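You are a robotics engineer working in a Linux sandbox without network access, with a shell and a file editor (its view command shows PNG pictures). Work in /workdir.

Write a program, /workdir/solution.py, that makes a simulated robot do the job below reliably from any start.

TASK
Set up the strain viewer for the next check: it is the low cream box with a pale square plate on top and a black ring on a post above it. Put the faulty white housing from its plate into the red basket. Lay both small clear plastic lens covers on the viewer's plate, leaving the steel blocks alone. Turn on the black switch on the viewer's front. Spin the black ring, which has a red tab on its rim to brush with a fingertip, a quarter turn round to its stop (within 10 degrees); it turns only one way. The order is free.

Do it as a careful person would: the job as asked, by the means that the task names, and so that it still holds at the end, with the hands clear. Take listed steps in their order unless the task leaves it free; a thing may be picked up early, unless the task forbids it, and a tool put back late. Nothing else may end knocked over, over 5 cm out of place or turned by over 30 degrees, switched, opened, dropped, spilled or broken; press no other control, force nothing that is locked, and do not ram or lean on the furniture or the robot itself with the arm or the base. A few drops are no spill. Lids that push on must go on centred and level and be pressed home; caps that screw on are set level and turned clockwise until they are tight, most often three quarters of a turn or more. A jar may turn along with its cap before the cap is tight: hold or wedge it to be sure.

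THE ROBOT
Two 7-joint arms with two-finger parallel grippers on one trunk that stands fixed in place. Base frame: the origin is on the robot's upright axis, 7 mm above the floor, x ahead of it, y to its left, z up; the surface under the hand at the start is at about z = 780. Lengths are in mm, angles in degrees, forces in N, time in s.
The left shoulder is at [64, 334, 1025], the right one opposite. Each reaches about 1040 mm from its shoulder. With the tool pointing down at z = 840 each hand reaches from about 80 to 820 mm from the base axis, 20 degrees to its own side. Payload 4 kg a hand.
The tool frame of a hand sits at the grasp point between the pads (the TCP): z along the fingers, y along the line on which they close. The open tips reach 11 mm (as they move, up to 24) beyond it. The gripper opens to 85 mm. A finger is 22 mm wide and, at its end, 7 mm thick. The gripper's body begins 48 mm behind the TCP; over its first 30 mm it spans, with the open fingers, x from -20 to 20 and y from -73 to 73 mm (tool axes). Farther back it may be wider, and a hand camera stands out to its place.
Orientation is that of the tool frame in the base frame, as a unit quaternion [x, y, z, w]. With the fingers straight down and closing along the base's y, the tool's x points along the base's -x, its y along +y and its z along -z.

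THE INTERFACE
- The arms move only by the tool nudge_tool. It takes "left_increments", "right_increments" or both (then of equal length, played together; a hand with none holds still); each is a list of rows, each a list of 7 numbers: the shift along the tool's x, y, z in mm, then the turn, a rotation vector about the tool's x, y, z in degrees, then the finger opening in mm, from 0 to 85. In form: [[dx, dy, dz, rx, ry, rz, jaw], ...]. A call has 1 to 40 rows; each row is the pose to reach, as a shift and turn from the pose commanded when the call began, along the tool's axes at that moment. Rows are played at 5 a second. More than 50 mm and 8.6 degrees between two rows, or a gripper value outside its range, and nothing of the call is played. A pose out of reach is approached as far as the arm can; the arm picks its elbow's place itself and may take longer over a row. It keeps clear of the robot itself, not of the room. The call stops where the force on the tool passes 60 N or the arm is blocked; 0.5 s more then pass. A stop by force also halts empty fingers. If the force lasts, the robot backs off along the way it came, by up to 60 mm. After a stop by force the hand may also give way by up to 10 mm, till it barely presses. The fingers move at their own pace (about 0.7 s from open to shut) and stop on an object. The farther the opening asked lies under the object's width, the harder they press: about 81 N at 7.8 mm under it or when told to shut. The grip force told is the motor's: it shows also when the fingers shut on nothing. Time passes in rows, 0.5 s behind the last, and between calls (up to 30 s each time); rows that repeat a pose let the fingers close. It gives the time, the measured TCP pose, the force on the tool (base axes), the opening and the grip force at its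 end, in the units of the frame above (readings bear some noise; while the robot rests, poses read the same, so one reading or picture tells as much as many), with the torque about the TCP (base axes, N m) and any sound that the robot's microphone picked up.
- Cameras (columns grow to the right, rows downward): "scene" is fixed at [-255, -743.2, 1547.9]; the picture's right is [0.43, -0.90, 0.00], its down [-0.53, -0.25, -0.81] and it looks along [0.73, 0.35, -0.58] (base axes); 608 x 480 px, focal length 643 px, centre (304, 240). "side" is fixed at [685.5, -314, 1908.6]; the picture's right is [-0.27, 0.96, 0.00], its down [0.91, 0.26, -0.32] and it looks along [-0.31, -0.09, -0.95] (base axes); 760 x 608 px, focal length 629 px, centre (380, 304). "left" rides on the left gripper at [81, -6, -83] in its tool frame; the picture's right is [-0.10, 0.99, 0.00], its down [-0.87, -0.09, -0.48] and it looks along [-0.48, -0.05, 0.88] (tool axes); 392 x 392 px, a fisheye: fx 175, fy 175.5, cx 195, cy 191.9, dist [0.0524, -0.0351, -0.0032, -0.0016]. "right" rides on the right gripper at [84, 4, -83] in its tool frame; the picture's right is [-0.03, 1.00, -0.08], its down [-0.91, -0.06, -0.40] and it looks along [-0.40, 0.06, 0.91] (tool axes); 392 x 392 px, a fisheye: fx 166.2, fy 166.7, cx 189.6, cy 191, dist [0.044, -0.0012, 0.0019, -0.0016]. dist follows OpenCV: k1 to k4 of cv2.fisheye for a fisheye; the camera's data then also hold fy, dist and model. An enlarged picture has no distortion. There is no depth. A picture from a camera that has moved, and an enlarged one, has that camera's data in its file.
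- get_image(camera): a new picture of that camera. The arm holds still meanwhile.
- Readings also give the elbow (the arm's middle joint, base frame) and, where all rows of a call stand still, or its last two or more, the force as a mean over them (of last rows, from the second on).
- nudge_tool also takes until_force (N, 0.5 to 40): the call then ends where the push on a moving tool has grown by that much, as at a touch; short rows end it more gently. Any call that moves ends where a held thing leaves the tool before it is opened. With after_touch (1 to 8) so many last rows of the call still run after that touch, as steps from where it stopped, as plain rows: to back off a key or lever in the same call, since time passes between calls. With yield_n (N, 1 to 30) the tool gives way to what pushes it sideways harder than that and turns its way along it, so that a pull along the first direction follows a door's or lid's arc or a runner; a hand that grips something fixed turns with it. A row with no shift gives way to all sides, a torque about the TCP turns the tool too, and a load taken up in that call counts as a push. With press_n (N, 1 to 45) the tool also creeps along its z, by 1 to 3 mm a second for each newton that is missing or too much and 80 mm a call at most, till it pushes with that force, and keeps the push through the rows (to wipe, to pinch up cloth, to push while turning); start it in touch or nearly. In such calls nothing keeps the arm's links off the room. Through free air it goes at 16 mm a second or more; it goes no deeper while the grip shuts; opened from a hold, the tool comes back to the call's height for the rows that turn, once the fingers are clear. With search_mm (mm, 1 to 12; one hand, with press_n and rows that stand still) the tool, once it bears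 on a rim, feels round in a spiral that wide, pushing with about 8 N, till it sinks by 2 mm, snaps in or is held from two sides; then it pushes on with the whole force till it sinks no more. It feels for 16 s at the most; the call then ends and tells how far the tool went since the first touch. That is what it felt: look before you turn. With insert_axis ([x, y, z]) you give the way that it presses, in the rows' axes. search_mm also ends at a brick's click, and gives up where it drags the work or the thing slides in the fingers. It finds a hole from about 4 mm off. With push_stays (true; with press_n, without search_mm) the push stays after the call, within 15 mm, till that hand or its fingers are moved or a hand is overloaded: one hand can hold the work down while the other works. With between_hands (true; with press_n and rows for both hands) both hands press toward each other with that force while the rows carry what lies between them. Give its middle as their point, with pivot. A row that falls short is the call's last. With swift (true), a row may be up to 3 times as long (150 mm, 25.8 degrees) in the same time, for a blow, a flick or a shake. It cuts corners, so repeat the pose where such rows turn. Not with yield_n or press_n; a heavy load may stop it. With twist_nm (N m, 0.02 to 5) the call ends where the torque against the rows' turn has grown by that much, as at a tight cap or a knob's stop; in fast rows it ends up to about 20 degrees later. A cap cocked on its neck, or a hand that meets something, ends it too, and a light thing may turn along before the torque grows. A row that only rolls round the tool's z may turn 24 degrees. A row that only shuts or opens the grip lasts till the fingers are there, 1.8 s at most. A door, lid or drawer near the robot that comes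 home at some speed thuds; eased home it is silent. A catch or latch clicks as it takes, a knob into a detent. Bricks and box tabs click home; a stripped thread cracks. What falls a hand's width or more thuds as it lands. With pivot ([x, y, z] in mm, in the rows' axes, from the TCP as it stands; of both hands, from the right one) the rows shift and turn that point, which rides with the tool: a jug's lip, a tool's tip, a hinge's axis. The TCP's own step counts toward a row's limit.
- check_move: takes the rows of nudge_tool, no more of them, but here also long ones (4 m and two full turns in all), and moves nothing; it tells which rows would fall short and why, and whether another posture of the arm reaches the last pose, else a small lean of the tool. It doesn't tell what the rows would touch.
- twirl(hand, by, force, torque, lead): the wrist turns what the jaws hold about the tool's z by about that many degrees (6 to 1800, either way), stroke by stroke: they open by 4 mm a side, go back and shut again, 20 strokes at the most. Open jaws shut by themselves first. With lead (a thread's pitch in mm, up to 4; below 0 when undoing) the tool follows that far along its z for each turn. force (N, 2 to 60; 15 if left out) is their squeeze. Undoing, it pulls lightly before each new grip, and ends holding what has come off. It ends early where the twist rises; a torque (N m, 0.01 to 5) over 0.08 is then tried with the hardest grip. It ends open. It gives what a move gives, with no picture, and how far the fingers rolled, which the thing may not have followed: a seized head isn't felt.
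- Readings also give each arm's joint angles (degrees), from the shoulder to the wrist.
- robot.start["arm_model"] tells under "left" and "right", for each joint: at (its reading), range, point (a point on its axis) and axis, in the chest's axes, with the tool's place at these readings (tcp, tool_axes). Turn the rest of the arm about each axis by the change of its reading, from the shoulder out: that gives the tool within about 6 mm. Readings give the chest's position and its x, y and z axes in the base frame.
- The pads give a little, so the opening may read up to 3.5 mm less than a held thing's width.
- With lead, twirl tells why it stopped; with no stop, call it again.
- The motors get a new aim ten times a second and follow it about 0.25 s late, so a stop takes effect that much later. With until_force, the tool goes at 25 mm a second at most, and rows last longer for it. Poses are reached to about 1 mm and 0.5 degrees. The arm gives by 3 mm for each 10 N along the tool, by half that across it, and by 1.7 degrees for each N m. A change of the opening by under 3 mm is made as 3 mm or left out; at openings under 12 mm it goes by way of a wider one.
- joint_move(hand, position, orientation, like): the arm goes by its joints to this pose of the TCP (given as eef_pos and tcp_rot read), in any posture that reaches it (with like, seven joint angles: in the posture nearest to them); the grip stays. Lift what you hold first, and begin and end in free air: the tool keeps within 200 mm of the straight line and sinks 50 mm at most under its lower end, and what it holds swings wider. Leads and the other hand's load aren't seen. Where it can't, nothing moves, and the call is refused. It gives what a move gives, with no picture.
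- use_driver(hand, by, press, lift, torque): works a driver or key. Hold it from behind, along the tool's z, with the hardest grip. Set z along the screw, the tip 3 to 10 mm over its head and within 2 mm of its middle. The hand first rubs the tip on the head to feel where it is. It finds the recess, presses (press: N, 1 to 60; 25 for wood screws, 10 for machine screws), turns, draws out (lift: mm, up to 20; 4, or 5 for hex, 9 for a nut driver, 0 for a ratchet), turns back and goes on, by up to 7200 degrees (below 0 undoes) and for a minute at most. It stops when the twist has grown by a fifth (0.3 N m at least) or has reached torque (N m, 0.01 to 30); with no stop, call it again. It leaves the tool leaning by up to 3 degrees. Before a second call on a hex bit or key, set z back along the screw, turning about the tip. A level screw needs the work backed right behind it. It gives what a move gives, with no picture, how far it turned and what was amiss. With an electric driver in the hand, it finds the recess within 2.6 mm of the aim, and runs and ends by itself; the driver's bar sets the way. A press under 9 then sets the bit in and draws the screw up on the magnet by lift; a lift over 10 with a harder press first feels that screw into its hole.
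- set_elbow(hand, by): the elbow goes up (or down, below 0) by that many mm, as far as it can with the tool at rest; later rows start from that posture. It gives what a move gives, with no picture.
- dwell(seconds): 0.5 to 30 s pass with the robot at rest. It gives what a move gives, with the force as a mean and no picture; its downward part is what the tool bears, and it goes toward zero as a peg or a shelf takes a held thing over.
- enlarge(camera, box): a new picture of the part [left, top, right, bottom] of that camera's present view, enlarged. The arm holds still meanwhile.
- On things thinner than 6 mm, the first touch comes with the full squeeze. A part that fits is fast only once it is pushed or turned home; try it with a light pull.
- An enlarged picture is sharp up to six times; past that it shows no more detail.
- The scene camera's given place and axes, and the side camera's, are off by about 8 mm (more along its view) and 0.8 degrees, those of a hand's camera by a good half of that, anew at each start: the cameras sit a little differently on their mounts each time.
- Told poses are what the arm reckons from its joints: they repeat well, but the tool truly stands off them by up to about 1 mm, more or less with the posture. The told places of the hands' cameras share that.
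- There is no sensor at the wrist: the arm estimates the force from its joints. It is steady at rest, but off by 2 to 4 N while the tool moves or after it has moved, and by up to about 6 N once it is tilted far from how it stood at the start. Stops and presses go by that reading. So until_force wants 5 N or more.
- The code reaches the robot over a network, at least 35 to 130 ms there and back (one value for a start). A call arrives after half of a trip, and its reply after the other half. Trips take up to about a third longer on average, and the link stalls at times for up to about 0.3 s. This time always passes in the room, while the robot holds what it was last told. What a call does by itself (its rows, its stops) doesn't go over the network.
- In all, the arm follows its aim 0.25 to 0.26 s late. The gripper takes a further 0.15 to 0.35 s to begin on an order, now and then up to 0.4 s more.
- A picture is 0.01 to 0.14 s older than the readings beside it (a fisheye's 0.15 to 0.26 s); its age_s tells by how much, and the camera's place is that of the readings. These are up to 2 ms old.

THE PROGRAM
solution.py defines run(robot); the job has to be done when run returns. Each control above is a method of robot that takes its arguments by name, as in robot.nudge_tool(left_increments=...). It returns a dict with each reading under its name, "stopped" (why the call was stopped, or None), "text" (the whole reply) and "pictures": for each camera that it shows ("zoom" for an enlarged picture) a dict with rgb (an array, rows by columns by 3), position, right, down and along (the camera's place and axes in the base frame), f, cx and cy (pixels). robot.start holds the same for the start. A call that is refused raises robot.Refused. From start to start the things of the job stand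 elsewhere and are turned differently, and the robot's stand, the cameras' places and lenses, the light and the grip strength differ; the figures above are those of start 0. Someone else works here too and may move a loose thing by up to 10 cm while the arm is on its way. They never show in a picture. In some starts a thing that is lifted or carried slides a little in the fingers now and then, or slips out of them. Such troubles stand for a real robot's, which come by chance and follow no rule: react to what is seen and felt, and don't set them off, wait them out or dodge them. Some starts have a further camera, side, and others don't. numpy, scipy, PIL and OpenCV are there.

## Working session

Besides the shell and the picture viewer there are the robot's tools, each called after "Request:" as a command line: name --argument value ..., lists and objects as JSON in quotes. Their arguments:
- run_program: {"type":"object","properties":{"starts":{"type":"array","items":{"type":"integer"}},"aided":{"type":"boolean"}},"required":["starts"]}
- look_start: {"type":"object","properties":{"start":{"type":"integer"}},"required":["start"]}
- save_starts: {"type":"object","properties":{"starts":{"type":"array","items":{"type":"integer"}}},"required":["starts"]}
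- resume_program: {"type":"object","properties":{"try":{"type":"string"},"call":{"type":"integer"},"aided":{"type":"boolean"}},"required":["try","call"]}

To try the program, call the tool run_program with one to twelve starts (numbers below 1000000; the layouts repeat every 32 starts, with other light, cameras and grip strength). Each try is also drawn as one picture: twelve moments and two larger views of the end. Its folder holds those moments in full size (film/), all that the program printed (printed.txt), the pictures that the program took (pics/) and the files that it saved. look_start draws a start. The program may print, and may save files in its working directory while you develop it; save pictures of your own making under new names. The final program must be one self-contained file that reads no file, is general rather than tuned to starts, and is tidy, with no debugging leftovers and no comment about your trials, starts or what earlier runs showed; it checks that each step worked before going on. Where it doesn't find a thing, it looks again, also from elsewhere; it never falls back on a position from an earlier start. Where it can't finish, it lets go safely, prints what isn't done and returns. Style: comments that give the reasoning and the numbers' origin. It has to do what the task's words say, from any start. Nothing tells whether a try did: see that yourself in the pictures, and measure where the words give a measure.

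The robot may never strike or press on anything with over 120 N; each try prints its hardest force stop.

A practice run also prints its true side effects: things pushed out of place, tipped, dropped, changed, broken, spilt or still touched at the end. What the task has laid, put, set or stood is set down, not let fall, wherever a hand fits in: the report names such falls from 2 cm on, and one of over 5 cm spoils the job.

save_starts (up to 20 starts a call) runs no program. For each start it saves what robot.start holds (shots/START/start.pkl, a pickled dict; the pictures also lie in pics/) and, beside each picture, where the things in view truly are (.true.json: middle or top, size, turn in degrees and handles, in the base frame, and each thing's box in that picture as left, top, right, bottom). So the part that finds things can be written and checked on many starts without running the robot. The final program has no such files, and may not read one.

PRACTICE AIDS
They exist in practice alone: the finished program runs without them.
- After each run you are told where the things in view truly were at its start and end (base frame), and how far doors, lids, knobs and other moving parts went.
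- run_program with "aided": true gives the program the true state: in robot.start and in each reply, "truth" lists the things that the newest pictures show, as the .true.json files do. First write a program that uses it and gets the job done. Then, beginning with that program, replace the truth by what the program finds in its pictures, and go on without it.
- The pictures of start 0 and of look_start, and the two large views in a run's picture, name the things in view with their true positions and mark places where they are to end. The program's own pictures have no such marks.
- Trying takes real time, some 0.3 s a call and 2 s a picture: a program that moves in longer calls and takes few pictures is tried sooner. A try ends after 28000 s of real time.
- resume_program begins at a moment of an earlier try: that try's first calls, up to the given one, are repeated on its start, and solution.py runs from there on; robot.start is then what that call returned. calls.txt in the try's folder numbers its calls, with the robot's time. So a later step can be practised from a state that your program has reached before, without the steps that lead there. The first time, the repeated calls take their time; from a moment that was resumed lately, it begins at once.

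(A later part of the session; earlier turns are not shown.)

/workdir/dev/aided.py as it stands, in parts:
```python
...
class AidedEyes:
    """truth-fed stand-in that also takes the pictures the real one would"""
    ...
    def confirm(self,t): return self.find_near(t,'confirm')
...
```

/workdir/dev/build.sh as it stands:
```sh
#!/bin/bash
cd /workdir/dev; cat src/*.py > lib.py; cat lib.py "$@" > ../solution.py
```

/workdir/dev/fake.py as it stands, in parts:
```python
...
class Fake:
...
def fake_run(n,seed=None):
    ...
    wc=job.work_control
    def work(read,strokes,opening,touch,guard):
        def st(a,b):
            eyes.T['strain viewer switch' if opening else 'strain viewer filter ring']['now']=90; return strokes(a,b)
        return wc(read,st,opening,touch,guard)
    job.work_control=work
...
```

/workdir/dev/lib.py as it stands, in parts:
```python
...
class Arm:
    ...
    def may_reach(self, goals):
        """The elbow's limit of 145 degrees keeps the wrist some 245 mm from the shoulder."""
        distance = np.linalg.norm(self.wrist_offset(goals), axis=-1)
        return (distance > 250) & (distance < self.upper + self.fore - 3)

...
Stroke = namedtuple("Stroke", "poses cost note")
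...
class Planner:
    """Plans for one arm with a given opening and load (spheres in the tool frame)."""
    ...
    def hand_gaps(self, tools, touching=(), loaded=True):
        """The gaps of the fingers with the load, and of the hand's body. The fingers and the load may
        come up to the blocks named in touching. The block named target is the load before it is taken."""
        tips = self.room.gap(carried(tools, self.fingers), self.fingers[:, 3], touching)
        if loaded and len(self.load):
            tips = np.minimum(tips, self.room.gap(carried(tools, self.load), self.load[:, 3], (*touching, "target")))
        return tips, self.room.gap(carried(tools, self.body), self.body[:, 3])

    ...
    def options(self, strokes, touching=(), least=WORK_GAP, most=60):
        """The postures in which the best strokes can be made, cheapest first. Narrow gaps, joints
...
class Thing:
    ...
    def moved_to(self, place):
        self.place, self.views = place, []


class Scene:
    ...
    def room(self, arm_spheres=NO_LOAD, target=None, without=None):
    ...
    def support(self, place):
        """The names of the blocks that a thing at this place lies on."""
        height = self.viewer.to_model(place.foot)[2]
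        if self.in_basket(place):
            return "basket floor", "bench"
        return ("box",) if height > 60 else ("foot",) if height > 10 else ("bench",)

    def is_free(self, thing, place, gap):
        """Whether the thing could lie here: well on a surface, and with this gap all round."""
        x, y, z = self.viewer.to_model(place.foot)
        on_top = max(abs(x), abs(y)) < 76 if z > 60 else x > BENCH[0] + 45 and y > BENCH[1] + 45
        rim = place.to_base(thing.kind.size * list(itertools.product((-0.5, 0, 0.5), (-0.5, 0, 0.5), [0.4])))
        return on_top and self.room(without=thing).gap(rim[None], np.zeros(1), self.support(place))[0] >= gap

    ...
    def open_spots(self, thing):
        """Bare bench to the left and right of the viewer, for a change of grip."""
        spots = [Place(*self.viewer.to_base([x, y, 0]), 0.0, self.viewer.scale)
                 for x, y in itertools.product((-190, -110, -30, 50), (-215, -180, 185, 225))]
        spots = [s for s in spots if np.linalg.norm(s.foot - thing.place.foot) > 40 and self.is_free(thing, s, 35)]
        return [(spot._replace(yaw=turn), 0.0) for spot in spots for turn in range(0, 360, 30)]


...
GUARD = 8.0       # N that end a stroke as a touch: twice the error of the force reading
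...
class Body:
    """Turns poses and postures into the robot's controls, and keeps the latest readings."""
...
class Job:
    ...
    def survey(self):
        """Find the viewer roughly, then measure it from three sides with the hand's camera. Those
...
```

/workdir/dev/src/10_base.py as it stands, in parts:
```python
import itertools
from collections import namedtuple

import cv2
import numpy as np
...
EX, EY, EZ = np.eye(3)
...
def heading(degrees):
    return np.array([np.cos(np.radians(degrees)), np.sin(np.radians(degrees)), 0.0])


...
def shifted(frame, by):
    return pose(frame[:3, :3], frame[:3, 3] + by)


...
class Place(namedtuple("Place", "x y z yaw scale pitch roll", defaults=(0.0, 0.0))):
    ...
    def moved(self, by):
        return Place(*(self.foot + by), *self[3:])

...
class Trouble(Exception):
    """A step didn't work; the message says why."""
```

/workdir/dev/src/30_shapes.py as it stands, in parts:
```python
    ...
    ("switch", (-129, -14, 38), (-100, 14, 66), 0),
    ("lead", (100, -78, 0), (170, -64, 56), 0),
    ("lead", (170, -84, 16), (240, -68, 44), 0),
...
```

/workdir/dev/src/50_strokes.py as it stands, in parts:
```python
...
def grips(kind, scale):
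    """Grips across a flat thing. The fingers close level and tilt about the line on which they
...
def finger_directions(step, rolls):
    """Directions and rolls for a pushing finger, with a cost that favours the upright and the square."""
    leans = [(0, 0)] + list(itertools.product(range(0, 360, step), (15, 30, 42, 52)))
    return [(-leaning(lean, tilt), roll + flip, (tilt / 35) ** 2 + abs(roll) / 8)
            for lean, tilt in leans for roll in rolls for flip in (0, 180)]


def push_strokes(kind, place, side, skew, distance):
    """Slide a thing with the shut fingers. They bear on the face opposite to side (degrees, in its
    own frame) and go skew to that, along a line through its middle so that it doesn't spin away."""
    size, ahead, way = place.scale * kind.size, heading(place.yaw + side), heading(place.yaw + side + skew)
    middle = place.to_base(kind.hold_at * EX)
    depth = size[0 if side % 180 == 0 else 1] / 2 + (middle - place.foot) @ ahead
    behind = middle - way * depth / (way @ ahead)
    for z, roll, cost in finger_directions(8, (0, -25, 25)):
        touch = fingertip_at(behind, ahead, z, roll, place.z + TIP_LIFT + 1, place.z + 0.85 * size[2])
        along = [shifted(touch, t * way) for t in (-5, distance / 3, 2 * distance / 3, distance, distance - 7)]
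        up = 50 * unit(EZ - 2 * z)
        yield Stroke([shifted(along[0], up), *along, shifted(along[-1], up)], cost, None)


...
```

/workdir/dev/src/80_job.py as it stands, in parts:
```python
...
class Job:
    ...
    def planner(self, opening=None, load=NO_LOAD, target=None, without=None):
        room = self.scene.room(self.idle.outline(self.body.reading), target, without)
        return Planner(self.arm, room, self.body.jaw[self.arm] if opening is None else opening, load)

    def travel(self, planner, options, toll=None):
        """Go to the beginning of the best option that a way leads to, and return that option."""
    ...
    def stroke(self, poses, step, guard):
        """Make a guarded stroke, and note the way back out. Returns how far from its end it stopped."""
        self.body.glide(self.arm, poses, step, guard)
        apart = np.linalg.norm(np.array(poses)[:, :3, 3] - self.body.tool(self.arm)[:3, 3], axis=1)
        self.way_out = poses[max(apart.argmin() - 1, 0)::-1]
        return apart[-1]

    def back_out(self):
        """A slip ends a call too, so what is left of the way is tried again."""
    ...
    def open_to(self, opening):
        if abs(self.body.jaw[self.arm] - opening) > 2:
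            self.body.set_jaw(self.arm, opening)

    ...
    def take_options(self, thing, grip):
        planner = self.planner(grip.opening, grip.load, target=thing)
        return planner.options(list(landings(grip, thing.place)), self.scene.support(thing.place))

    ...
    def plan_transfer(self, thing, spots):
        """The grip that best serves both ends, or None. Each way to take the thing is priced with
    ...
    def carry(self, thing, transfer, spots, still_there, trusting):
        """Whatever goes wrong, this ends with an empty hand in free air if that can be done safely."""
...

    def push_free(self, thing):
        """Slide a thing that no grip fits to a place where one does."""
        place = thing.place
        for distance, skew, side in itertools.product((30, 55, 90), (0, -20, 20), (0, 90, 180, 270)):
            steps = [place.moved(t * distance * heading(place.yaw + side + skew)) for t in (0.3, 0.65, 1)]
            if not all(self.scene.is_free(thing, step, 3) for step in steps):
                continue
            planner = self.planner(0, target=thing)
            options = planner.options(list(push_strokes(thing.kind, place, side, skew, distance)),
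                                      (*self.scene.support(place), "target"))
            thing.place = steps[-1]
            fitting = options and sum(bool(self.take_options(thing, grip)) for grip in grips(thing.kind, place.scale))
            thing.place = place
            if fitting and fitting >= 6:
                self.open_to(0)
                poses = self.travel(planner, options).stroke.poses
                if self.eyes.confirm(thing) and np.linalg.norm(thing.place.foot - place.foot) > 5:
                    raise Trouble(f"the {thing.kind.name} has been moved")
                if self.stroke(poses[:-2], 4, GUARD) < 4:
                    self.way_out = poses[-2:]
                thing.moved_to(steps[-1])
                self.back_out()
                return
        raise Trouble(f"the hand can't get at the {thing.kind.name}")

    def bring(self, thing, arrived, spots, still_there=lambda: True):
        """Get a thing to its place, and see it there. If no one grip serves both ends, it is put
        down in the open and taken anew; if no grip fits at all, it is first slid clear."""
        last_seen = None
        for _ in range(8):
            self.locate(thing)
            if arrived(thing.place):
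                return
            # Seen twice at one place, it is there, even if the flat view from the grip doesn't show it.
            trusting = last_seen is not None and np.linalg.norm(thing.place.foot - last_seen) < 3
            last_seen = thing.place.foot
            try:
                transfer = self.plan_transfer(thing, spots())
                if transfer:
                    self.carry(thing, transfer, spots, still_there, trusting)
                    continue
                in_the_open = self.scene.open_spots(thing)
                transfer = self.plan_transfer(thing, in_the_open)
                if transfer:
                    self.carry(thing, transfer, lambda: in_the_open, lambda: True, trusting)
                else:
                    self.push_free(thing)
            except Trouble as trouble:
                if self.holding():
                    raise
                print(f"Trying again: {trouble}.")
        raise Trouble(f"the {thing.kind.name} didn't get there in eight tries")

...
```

```bash
cd /workdir/dev; python3 - <<'E'
import re
def sub(f,a,b):
    s=open(f).read(); assert a in s,(f,a); open(f,'w').write(s.replace(a,b))
sub('src/30_shapes.py','("lead", (100, -78, 0), (170, -64, 56), 0)','("lead", (100, -78, 28), (170, -64, 56), 0)')
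sub('src/50_strokes.py','finger_directions(8, (0, -25, 25))','finger_directions(6, (0, -30, 30))')
sub('src/80_job.py','itertools.product((30, 55, 90), (0, -20, 20), (0, 90, 180, 270))','itertools.product((30, 55, 80), (0, -10, 10, -20, 20), (0, 90, 180, 270))')
sub('fake.py','def work(read,strokes,opening,touch,guard)','def work(read,strokes,opening,touch)')
sub('fake.py','wc(read,st,opening,touch,guard)','wc(read,st,opening,touch)')
sub('src/80_job.py',"for _ in range(8):\n            self.locate","for _ in range(8):\n            self.locate")
E
./build.sh aided.py; cat t1.py; export OMP_NUM_THREADS=1 OPENBLAS_NUM_THREADS=1; time python3 t1.py | tail -50
```

```text
from fake import *
R=Fake(7); body=Body(R); eyes=AidedEyes(R,body,False); job=Job(body,eyes); sc=eyes.scene; job.survey(); t=sc.covers[1]; place=t.place; arm=job.arm
room=sc.room(target=t)
def worst(c,r,touch=()):
    D=room.distances(c.reshape(-1,3),room.rows)-np.tile(r,len(c))[:,None]; D[:,[n in touch for n in room.names]]=99
    i,j=np.unravel_index(D.argmin(),D.shape); return round(float(D.min()),1),room.names[j]
for side,skew in ((90,0),(90,-20),(0,20),(0,0)):
    print(side,[bool(sc.is_free(t,place.moved(d*heading(place.yaw+side+skew)),3)) for d in (0,10,25,45,70)])
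    out=[]
    for s in push_strokes(t.kind,place,side,skew,55):
        P=np.array(s.poses)
        if not arm.may_reach(P).all(): continue
        pl=job.planner(0,target=t)
        a=worst(carried(P,pl.fingers),pl.fingers[:,3],('bench','target')); b=worst(carried(P,pl.body),pl.body[:,3])
        out.append((min(a,b),a,b,np.round(P[0,:3,2],2).tolist()))
    print(len(out),sorted(out)[-3:], len(pl.options(list(push_strokes(t.kind,place,side,skew,55)),('bench','target'))))
    for d in (25,45,70,100):
        t.place=place.moved(d*heading(place.yaw+side+skew)); print(d,sum(bool(job.take_options(t,g)) for g in grips(t.kind,place.scale)),end='; '); t.place=place
    print()
90 [True, True, True, False, False]
336 [((-3.4, 'post'), (1.1, 'lead'), (-3.4, 'post'), [0.24, -0.75, -0.62]), ((-2.3, 'target'), (1.1, 'lead'), (-2.3, 'target'), [0.16, -0.77, -0.62]), ((1.0, 'lead'), (1.0, 'lead'), (1.8, 'post'), [0.14, -0.65, -0.74])] 0
25 0; 45 0; 70 0; 100 0; 
90 [True, True, True, True, True]
342 [((-4.3, 'post'), (1.0, 'lead'), (-4.3, 'post'), [0.14, -0.65, -0.74]), ((-3.3, 'post'), (1.2, 'lead'), (-3.3, 'post'), [0.24, -0.75, -0.62]), ((-2.3, 'target'), (1.1, 'lead'), (-2.3, 'target'), [0.16, -0.77, -0.62])] 0
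25 0; 45 0; 70 15; 100 19; 
0 [True, True, True, True, True]
352 [((-20.9, 'box'), (-11.2, 'foot'), (-20.9, 'box'), [0.24, -0.75, -0.62]), ((-17.0, 'box'), (-11.5, 'foot'), (-17.0, 'box'), [0.16, -0.77, -0.62]), ((-15.3, 'box'), (-11.5, 'foot'), (-15.3, 'box'), [0.16, -0.77, -0.62])] 0
25 4; 45 6; 70 4; 100 0; 
0 [True, True, True, True, True]
336 [((-18.2, 'box'), (-11.6, 'foot'), (-18.2, 'box'), [0.24, -0.75, -0.62]), ((-16.8, 'post'), (-11.5, 'foot'), (-16.8, 'post'), [0.21, -0.64, -0.74]), ((-16.8, 'post'), (-11.5, 'foot'), (-16.8, 'post'), [0.21, -0.64, -0.74])] 0
25 4; 45 6; 70 2; 100 0; 
real	0m16.776s
user	0m16.684s
sys	0m0.052s
```

```bash
cd /workdir/dev; python3 - <<'E'
def sub(f,a,b):
    s=open(f).read(); assert a in s,(f,a); open(f,'w').write(s.replace(a,b))
sub('src/80_job.py','''(*self.scene.support(place), "target"))''','''(*self.scene.support(place), "target"), least=0)''')
E
./build.sh aided.py; export OMP_NUM_THREADS=1 OPENBLAS_NUM_THREADS=1; (time python3 fake.py 7 > a.txt 2>&1) & time python3 fake.py 25; wait; cat a.txt
```

```text
LAYOUT 25 None [([55.0, 3.0], 24), ([-123.0, 274.0], 107), ([-130.0, -159.0], -113), ([278.0, 141.0], 21)]
  plan 28 housing None 1s
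  plan 28 housing None 1s
  plan 49 housing (9.0, 180, 44, 'dn') 2s
  plan 97 lens cover (5.6, 0, 44, 'dn') 6s
  plan 134 lens cover (6.2, 90, 37, 'dn') 7s
The strain viewer is set up.
  sim 218 cpu 32
LAYOUT 7 None [([49.0, 47.0], 132), ([-28.0, 333.0], 27), ([40.0, -174.0], 110), ([191.0, -15.0], 2)]
  plan 23 housing (7.3, -10, 37, 'dn') 3s
  plan 65 lens cover (6.1, 90, 44, 'dn') 3s
  plan 107 lens cover None 1s
  plan 107 lens cover None 1s
Trying again: the hand can't get at the lens cover.
  plan 108 lens cover None 1s
  plan 108 lens cover None 1s
Trying again: the hand can't get at the lens cover.
  plan 109 lens cover None 1s
  plan 109 lens cover None 1s
Trying again: the hand can't get at the lens cover.
  plan 110 lens cover None 1s
  plan 110 lens cover None 1s
Trying again: the hand can't get at the lens cover.
  plan 111 lens cover None 1s
  plan 111 lens cover None 1s
Trying again: the hand can't get at the lens cover.
  plan 111 lens cover None 1s
  plan 111 lens cover None 1s
Trying again: the hand can't get at the lens cover.
  plan 112 lens cover None 1s
  plan 112 lens cover None 1s
Trying again: the hand can't get at the lens cover.
  plan 113 lens cover None 1s
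  plan 113 lens cover None 1s
Trying again: the hand can't get at the lens cover.
Could not lay the other lens cover on the plate: the lens cover didn't get there in eight tries.
Not done: lay the other lens cover on the plate.
  sim 162 cpu 125
real	0m32.608s
user	0m30.834s
sys	0m0.220s

real	2m5.820s
user	2m1.342s
sys	0m0.135s
```

Request:
look_start --start 7

```text
time: 0.0
left_eef_pos: [459.0, -24.3, 1187.1]
left_tcp_rot: [0.0, 1.0, 0.0, 0.0]
left_ft_force: [0.0, 0.0, 0.0]
left_ft_torque: [0.0, 0.0, 0.0]
left_width: 85.1
left_gripper_force: 0.1
left_joint angles: [41.4, 36.2, 0.0, 29.0, 0.0, 114.8, 138.6]
left_elbow: [249.9, 170.0, 1364.8]
right_eef_pos: [258.3, -380.2, 1239.3]
right_tcp_rot: [0.0, 1.0, 0.0, 0.0]
right_ft_force: [0.0, 0.0, 0.0]
right_ft_torque: [0.0, 0.0, 0.0]
right_width: 85.1
right_gripper_force: 0.0
right_joint angles: [-67.7, -15.3, -32.1, 80.4, -8.7, 112.4, -146.8]
right_elbow: [11.1, -226.9, 1430.0]
chest position: [-0.0, -0.2, 1024.7]
chest axes: [[1.0, 0.0, 0.0], [0.0, 1.0, 0.0], [0.0, 0.0, 1.0]]
pictures: runs/012_start7/pics/000_scene.png, runs/012_start7/pics/000_right.png, runs/012_start7/pics/000_left.png, runs/012_start7/pics/000_side.png
```

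```bash
cd /workdir/dev; cat > t3.py <<'E'
from fake import *
R=Fake(7); body=Body(R); eyes=AidedEyes(R,body,False); job=Job(body,eyes); sc=eyes.scene; job.survey(); t=sc.covers[1]; place=t.place
print(sc.viewer, place, [a.shoulder for a in body.arms], job.arm.hand)
for arm in body.arms:
  pl=Planner(arm,sc.room(target=t),0)
  for side,skew,dist in ((90,-20,80),(90,-10,80),(90,-30,60),(90,-40,60),(0,20,55),(0,40,55)):
    S=[s for s in push_strokes(t.kind,place,side,skew,dist) if arm.may_reach(np.array(s.poses)).all()]
    if not S: print('none'); continue
    P=np.array([s.poses for s in S])
    g=np.array([pl.hand_gaps(P[:,i],('bench','target') if i else ()) for i in range(P.shape[1])])
    m=g.min((0,1)); i=np.argsort(-m)[:2]
    print(arm.hand,side,skew,len(S),[ (np.round(g[:,:,k].T,1).tolist()) for k in i], len(pl.options(S,('bench','target'),least=-6)))
E
export OMP_NUM_THREADS=1 OPENBLAS_NUM_THREADS=1; python3 t3.py
```

```text
Place(x=643.0, y=-584.0, z=780.2881355932203, yaw=4.0, scale=0.9533898305084746, pitch=0.0, roll=0.0) Place(x=826.0, y=-586.0, z=780.0, yaw=6.0, scale=0.9533898305084746, pitch=0.0, roll=0.0) [array([  60. ,  329.8, 1024.7]), array([  60. , -330.2, 1024.7])] right
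none
none
none
none
none
none
right 90 -20 332 [[[25.8, 1.2, 26.3, 34.1, 42.1, 40.0, 49.2], [6.0, -3.3, 10.4, 12.0, 12.0, 12.0, 44.3]], [[24.4, 1.2, 24.4, 32.2, 39.9, 37.9, 47.1], [-6.3, -5.2, 4.5, 12.8, 13.6, 13.6, 32.0]]] 23
right 90 -10 344 [[[26.6, 0.9, 18.6, 22.3, 26.0, 25.0, 43.2], [-1.2, 4.7, 2.9, 15.2, 23.4, 23.4, 50.9]], [[28.6, 1.0, 26.5, 30.1, 33.8, 32.8, 44.5], [25.0, -2.3, 10.5, 10.5, 10.5, 10.5, 46.9]]] 38
right 90 -30 334 [[[25.4, 1.4, 23.3, 32.9, 42.0, 38.8, 48.2], [1.6, -1.8, 7.3, 12.0, 12.0, 12.0, 35.6]], [[22.4, 2.8, 23.9, 33.0, 41.8, 38.6, 49.1], [-2.1, -8.3, 4.6, 18.9, 21.1, 21.1, 34.3]]] 23
right 90 -40 334 [[[21.8, 1.7, 21.2, 34.3, 46.2, 42.0, 50.9], [-3.5, -2.1, 5.5, 12.0, 12.0, 12.0, 36.9]], [[14.5, -1.3, 15.0, 26.8, 38.5, 34.5, 46.2], [4.0, -8.5, -5.5, -3.6, 5.2, 1.4, 33.0]]] 0
right 0 20 352 [[[-2.1, -11.5, 3.1, 18.7, 35.4, 29.0, 43.6], [-7.4, -15.3, -12.5, -0.5, 16.2, 9.8, 31.8]], [[-2.1, -11.5, 3.1, 18.7, 35.4, 29.0, 43.6], [-7.4, -17.0, -14.9, -14.9, -10.1, -11.5, 31.8]]] 0
right 0 40 396 [[[-1.0, -10.2, 0.2, 12.6, 25.8, 20.8, 38.5], [-18.1, -17.9, -18.9, -4.6, 12.8, 6.0, 29.3]], [[-0.4, -10.4, -0.3, 11.9, 25.2, 20.2, 33.8], [-20.6, -19.3, -16.7, -12.1, -7.8, -14.4, 3.9]]] 0
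```

View /workdir/runs/012_start7/pics/000_side.png

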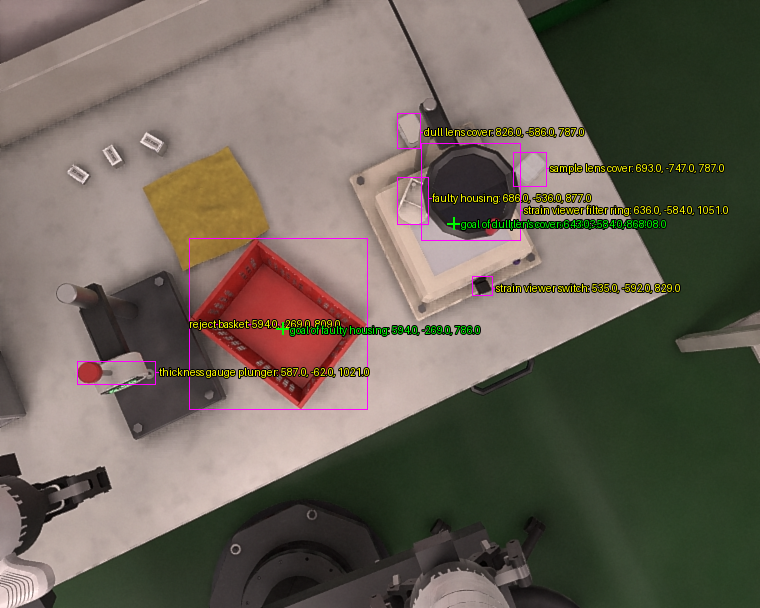

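```bash
cd /workdir/dev; python3 - <<'E'
def sub(f,a,b):
    s=open(f).read(); assert a in s,(f,a); open(f,'w').write(s.replace(a,b))
sub('src/50_strokes.py','''        yield Stroke([shifted(along[0], up), *along, shifted(along[-1], up)], cost, None)''',
'''        # The fingers come in lengthwise, or else back over the thing and down behind it.
        for come in ((up, up / 2), (30 * EZ + 45 * way, 20 * EZ)):
            yield Stroke([*(shifted(along[0], by) for by in come), *along, shifted(along[-1], up)], cost, None)''')
sub('src/80_job.py','''            try:
                transfer = self.plan_transfer(thing, spots())
                if transfer:
                    self.carry(thing, transfer, spots, still_there, trusting)
                    continue
                in_the_open = self.scene.open_spots(thing)
                transfer = self.plan_transfer(thing, in_the_open)
                if transfer:
                    self.carry(thing, transfer, lambda: in_the_open, lambda: True, trusting)
                else:
                    self.push_free(thing)
            except Trouble as trouble:''','''            in_the_open = self.scene.open_spots(thing)
            if transfer := self.plan_transfer(thing, spots()):
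                move = partial(self.carry, thing, transfer, spots, still_there, trusting)
            elif transfer := self.plan_transfer(thing, in_the_open):
                move = partial(self.carry, thing, transfer, lambda: in_the_open, lambda: True, trusting)
            else:
                move = partial(self.push, thing, *self.plan_push(thing))
            try:
                move()
            except Trouble as trouble:''')
s=open('src/80_job.py').read()
a=s.index('    def push_free'); b=s.index('    def bring')
s=s[:a]+'''    def plan_push(self, thing):
        """Ways to slide a thing that no grip fits to a place where several do, and that place."""
        place = thing.place
        for distance, skew, side in itertools.product((30, 55, 80), (0, -10, 10, -20, 20), (0, 90, 180, 270)):
            steps = [place.moved(t * distance * heading(place.yaw + side + skew)) for t in (0.3, 0.65, 1)]
            if not all(self.scene.is_free(thing, step, 3) for step in steps):
                continue
            options = self.planner(0, target=thing).options(list(push_strokes(thing.kind, place, side, skew, distance)),
                                                            (*self.scene.support(place), "target"), least=0)
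            thing.place = steps[-1]
            fitting = options and sum(bool(self.take_options(thing, grip)) for grip in grips(thing.kind, place.scale))
            thing.place = place
            if fitting and fitting >= 6:
                return options, steps[-1]
        raise Trouble(f"the hand can't get at the {thing.kind.name}")

    def push(self, thing, options, goal):
        planned = thing.place
        self.open_to(0)
        poses = self.travel(self.planner(target=thing), options).stroke.poses
        if self.eyes.confirm(thing) and np.linalg.norm(thing.place.foot - planned.foot) > 5:
            raise Trouble(f"the {thing.kind.name} has been moved")
        if self.stroke(poses[:-2], 4, GUARD) < 4:
            self.way_out = poses[-2:]
        thing.moved_to(goal)
        self.back_out()

'''+s[b:]
open('src/80_job.py','w').write(s)
sub('src/10_base.py','from collections import namedtuple\n','from collections import namedtuple\nfrom functools import partial\n')
E
./build.sh aided.py; export OMP_NUM_THREADS=1 OPENBLAS_NUM_THREADS=1; (time python3 fake.py 7 > a.txt 2>&1) & time python3 fake.py 25; wait; cat a.txt
```

```text
LAYOUT 25 None [([55.0, 3.0], 24), ([-123.0, 274.0], 107), ([-130.0, -159.0], -113), ([278.0, 141.0], 21)]
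  plan 28 housing None 1s
  plan 28 housing None 1s
  plan 49 housing (9.0, 180, 44, 'dn') 2s
  plan 97 lens cover (5.6, 0, 44, 'dn') 5s
  plan 134 lens cover (6.2, 90, 37, 'dn') 6s
The strain viewer is set up.
  sim 218 cpu 26
LAYOUT 7 None [([49.0, 47.0], 132), ([-28.0, 333.0], 27), ([40.0, -174.0], 110), ([191.0, -15.0], 2)]
  plan 23 housing (7.3, -10, 37, 'dn') 2s
  plan 65 lens cover (6.1, 90, 44, 'dn') 2s
  plan 107 lens cover None 1s
  plan 107 lens cover None 1s
Could not lay the other lens cover on the plate: the hand can't get at the lens cover.
Not done: lay the other lens cover on the plate.
  sim 156 cpu 30
real	0m26.046s
user	0m25.847s
sys	0m0.092s

real	0m30.518s
user	0m29.977s
sys	0m0.167s
```

```bash
cd /workdir/dev; cat >> t3.py <<'E'
for skew in (-10,-15,-20):
  for d in (55,65,80):
    steps=[place.moved(f*d*heading(place.yaw+90+skew)) for f in (.3,.65,1)]
    o=job.planner(0,target=t).options(list(push_strokes(t.kind,place,90,skew,d)),('bench','target'),least=0)
    t.place=steps[-1]; n=sum(bool(job.take_options(t,g)) for g in grips(t.kind,place.scale)); t.place=place
    print(skew,d,[bool(sc.is_free(t,s,3)) for s in steps],len(o),n)
E
export OMP_NUM_THREADS=1 OPENBLAS_NUM_THREADS=1; python3 t3.py | tail -15 | cut -c1-250
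```

```text
right 90 -20 664 [[[20.4, -0.6, -0.6, 19.7, 27.9, 35.9, 33.8, 47.2], [12.8, 2.6, 1.4, 2.4, 15.9, 15.9, 15.9, 52.3]], [[25.8, 13.9, 1.2, 26.3, 34.1, 42.1, 40.0, 49.2], [6.0, 7.1, -3.3, 10.4, 12.0, 12.0, 12.0, 44.3]]] 108
right 90 -10 682 [[[20.3, 0.9, 0.9, 18.6, 22.3, 26.0, 25.0, 43.2], [6.5, 4.7, 4.7, 2.9, 15.2, 23.4, 23.4, 50.9]], [[20.4, -0.7, -0.7, 18.4, 22.1, 25.7, 24.8, 40.5], [11.4, 6.4, 1.4, 1.6, 15.9, 15.9, 15.9, 48.7]]] 138
right 90 -30 668 [[[20.7, 1.2, 1.4, 23.3, 32.9, 42.0, 38.8, 48.2], [29.5, -1.6, -1.8, 7.3, 12.0, 12.0, 12.0, 35.6]], [[25.4, 12.2, 1.4, 23.3, 32.9, 42.0, 38.8, 48.2], [1.6, 3.1, -1.8, 7.3, 12.0, 12.0, 12.0, 35.6]]] 63
right 90 -40 668 [[[20.7, 0.2, 1.7, 21.2, 34.3, 46.2, 42.0, 50.9], [30.8, 0.5, -2.1, 5.5, 12.0, 12.0, 12.0, 36.9]], [[21.8, 11.7, 1.7, 21.2, 34.3, 46.2, 42.0, 50.9], [-3.5, -1.3, -2.1, 5.5, 12.0, 12.0, 12.0, 36.9]]] 23
right 0 20 704 [[[20.2, 8.5, -11.5, 3.1, 18.7, 35.4, 29.0, 43.6], [2.4, -14.4, -15.3, -12.5, -0.5, 16.2, 9.8, 31.8]], [[20.2, 8.5, -11.5, 3.1, 18.7, 35.4, 29.0, 43.6], [2.4, -17.0, -17.0, -14.9, -14.9, -10.1, -11.5, 31.8]]] 0
right 0 40 792 [[[20.2, -2.4, -10.2, 0.2, 12.6, 25.8, 20.8, 38.5], [-1.6, -17.9, -17.9, -18.9, -4.6, 12.8, 6.0, 29.3]], [[-1.0, 8.1, -10.2, 0.2, 12.6, 25.8, 20.8, 38.5], [-18.1, -14.2, -17.9, -18.9, -4.6, 12.8, 6.0, 29.3]]] 0
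-10 55 [True, True, True] 23 0
-10 65 [True, True, True] 23 0
-10 80 [True, True, True] 21 0
-15 55 [True, True, True] 23 0
-15 65 [True, True, True] 21 0
-15 80 [True, True, True] 17 4
-20 55 [True, True, True] 21 2
-20 65 [True, True, True] 0 15
-20 80 [True, True, True] 0 14
```

```bash
cd /workdir/dev; sed -i 's/itertools.product((30, 55, 80), (0, -10, 10, -20, 20)/itertools.product((30, 55, 80, 110, 140), (0, -10, 10, -20, 20)/' src/80_job.py; ./build.sh aided.py; export OMP_NUM_THREADS=1 OPENBLAS_NUM_THREADS=1; sed -i 's/for d in (55,65,80)/for d in (110,140,170)/' t3.py; (python3 t3.py | tail -9 > b.txt) & time python3 fake.py 7; wait; cat b.txt
```

```text
LAYOUT 7 None [([49.0, 47.0], 132), ([-28.0, 333.0], 27), ([40.0, -174.0], 110), ([191.0, -15.0], 2)]
  plan 23 housing (7.3, -10, 37, 'dn') 2s
  plan 65 lens cover (6.1, 90, 44, 'dn') 3s
  plan 107 lens cover None 1s
  plan 107 lens cover None 1s
  plan 134 lens cover (10.8, 160, 37, 'dn') 2s
The strain viewer is set up.
  sim 221 cpu 37
-10 110 [True, True, True] 17 9
-10 140 [True, True, True] 0 36
-10 170 [True, True, True] 0 45
-15 110 [True, True, True] 0 23
-15 140 [True, True, True] 0 33
-15 170 [True, True, True] 0 40
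-20 110 [True, True, True] 0 19
-20 140 [True, True, True] 0 30
-20 170 [True, True, True] 0 39
real	0m37.647s
user	0m59.275s
sys	0m0.181s
```

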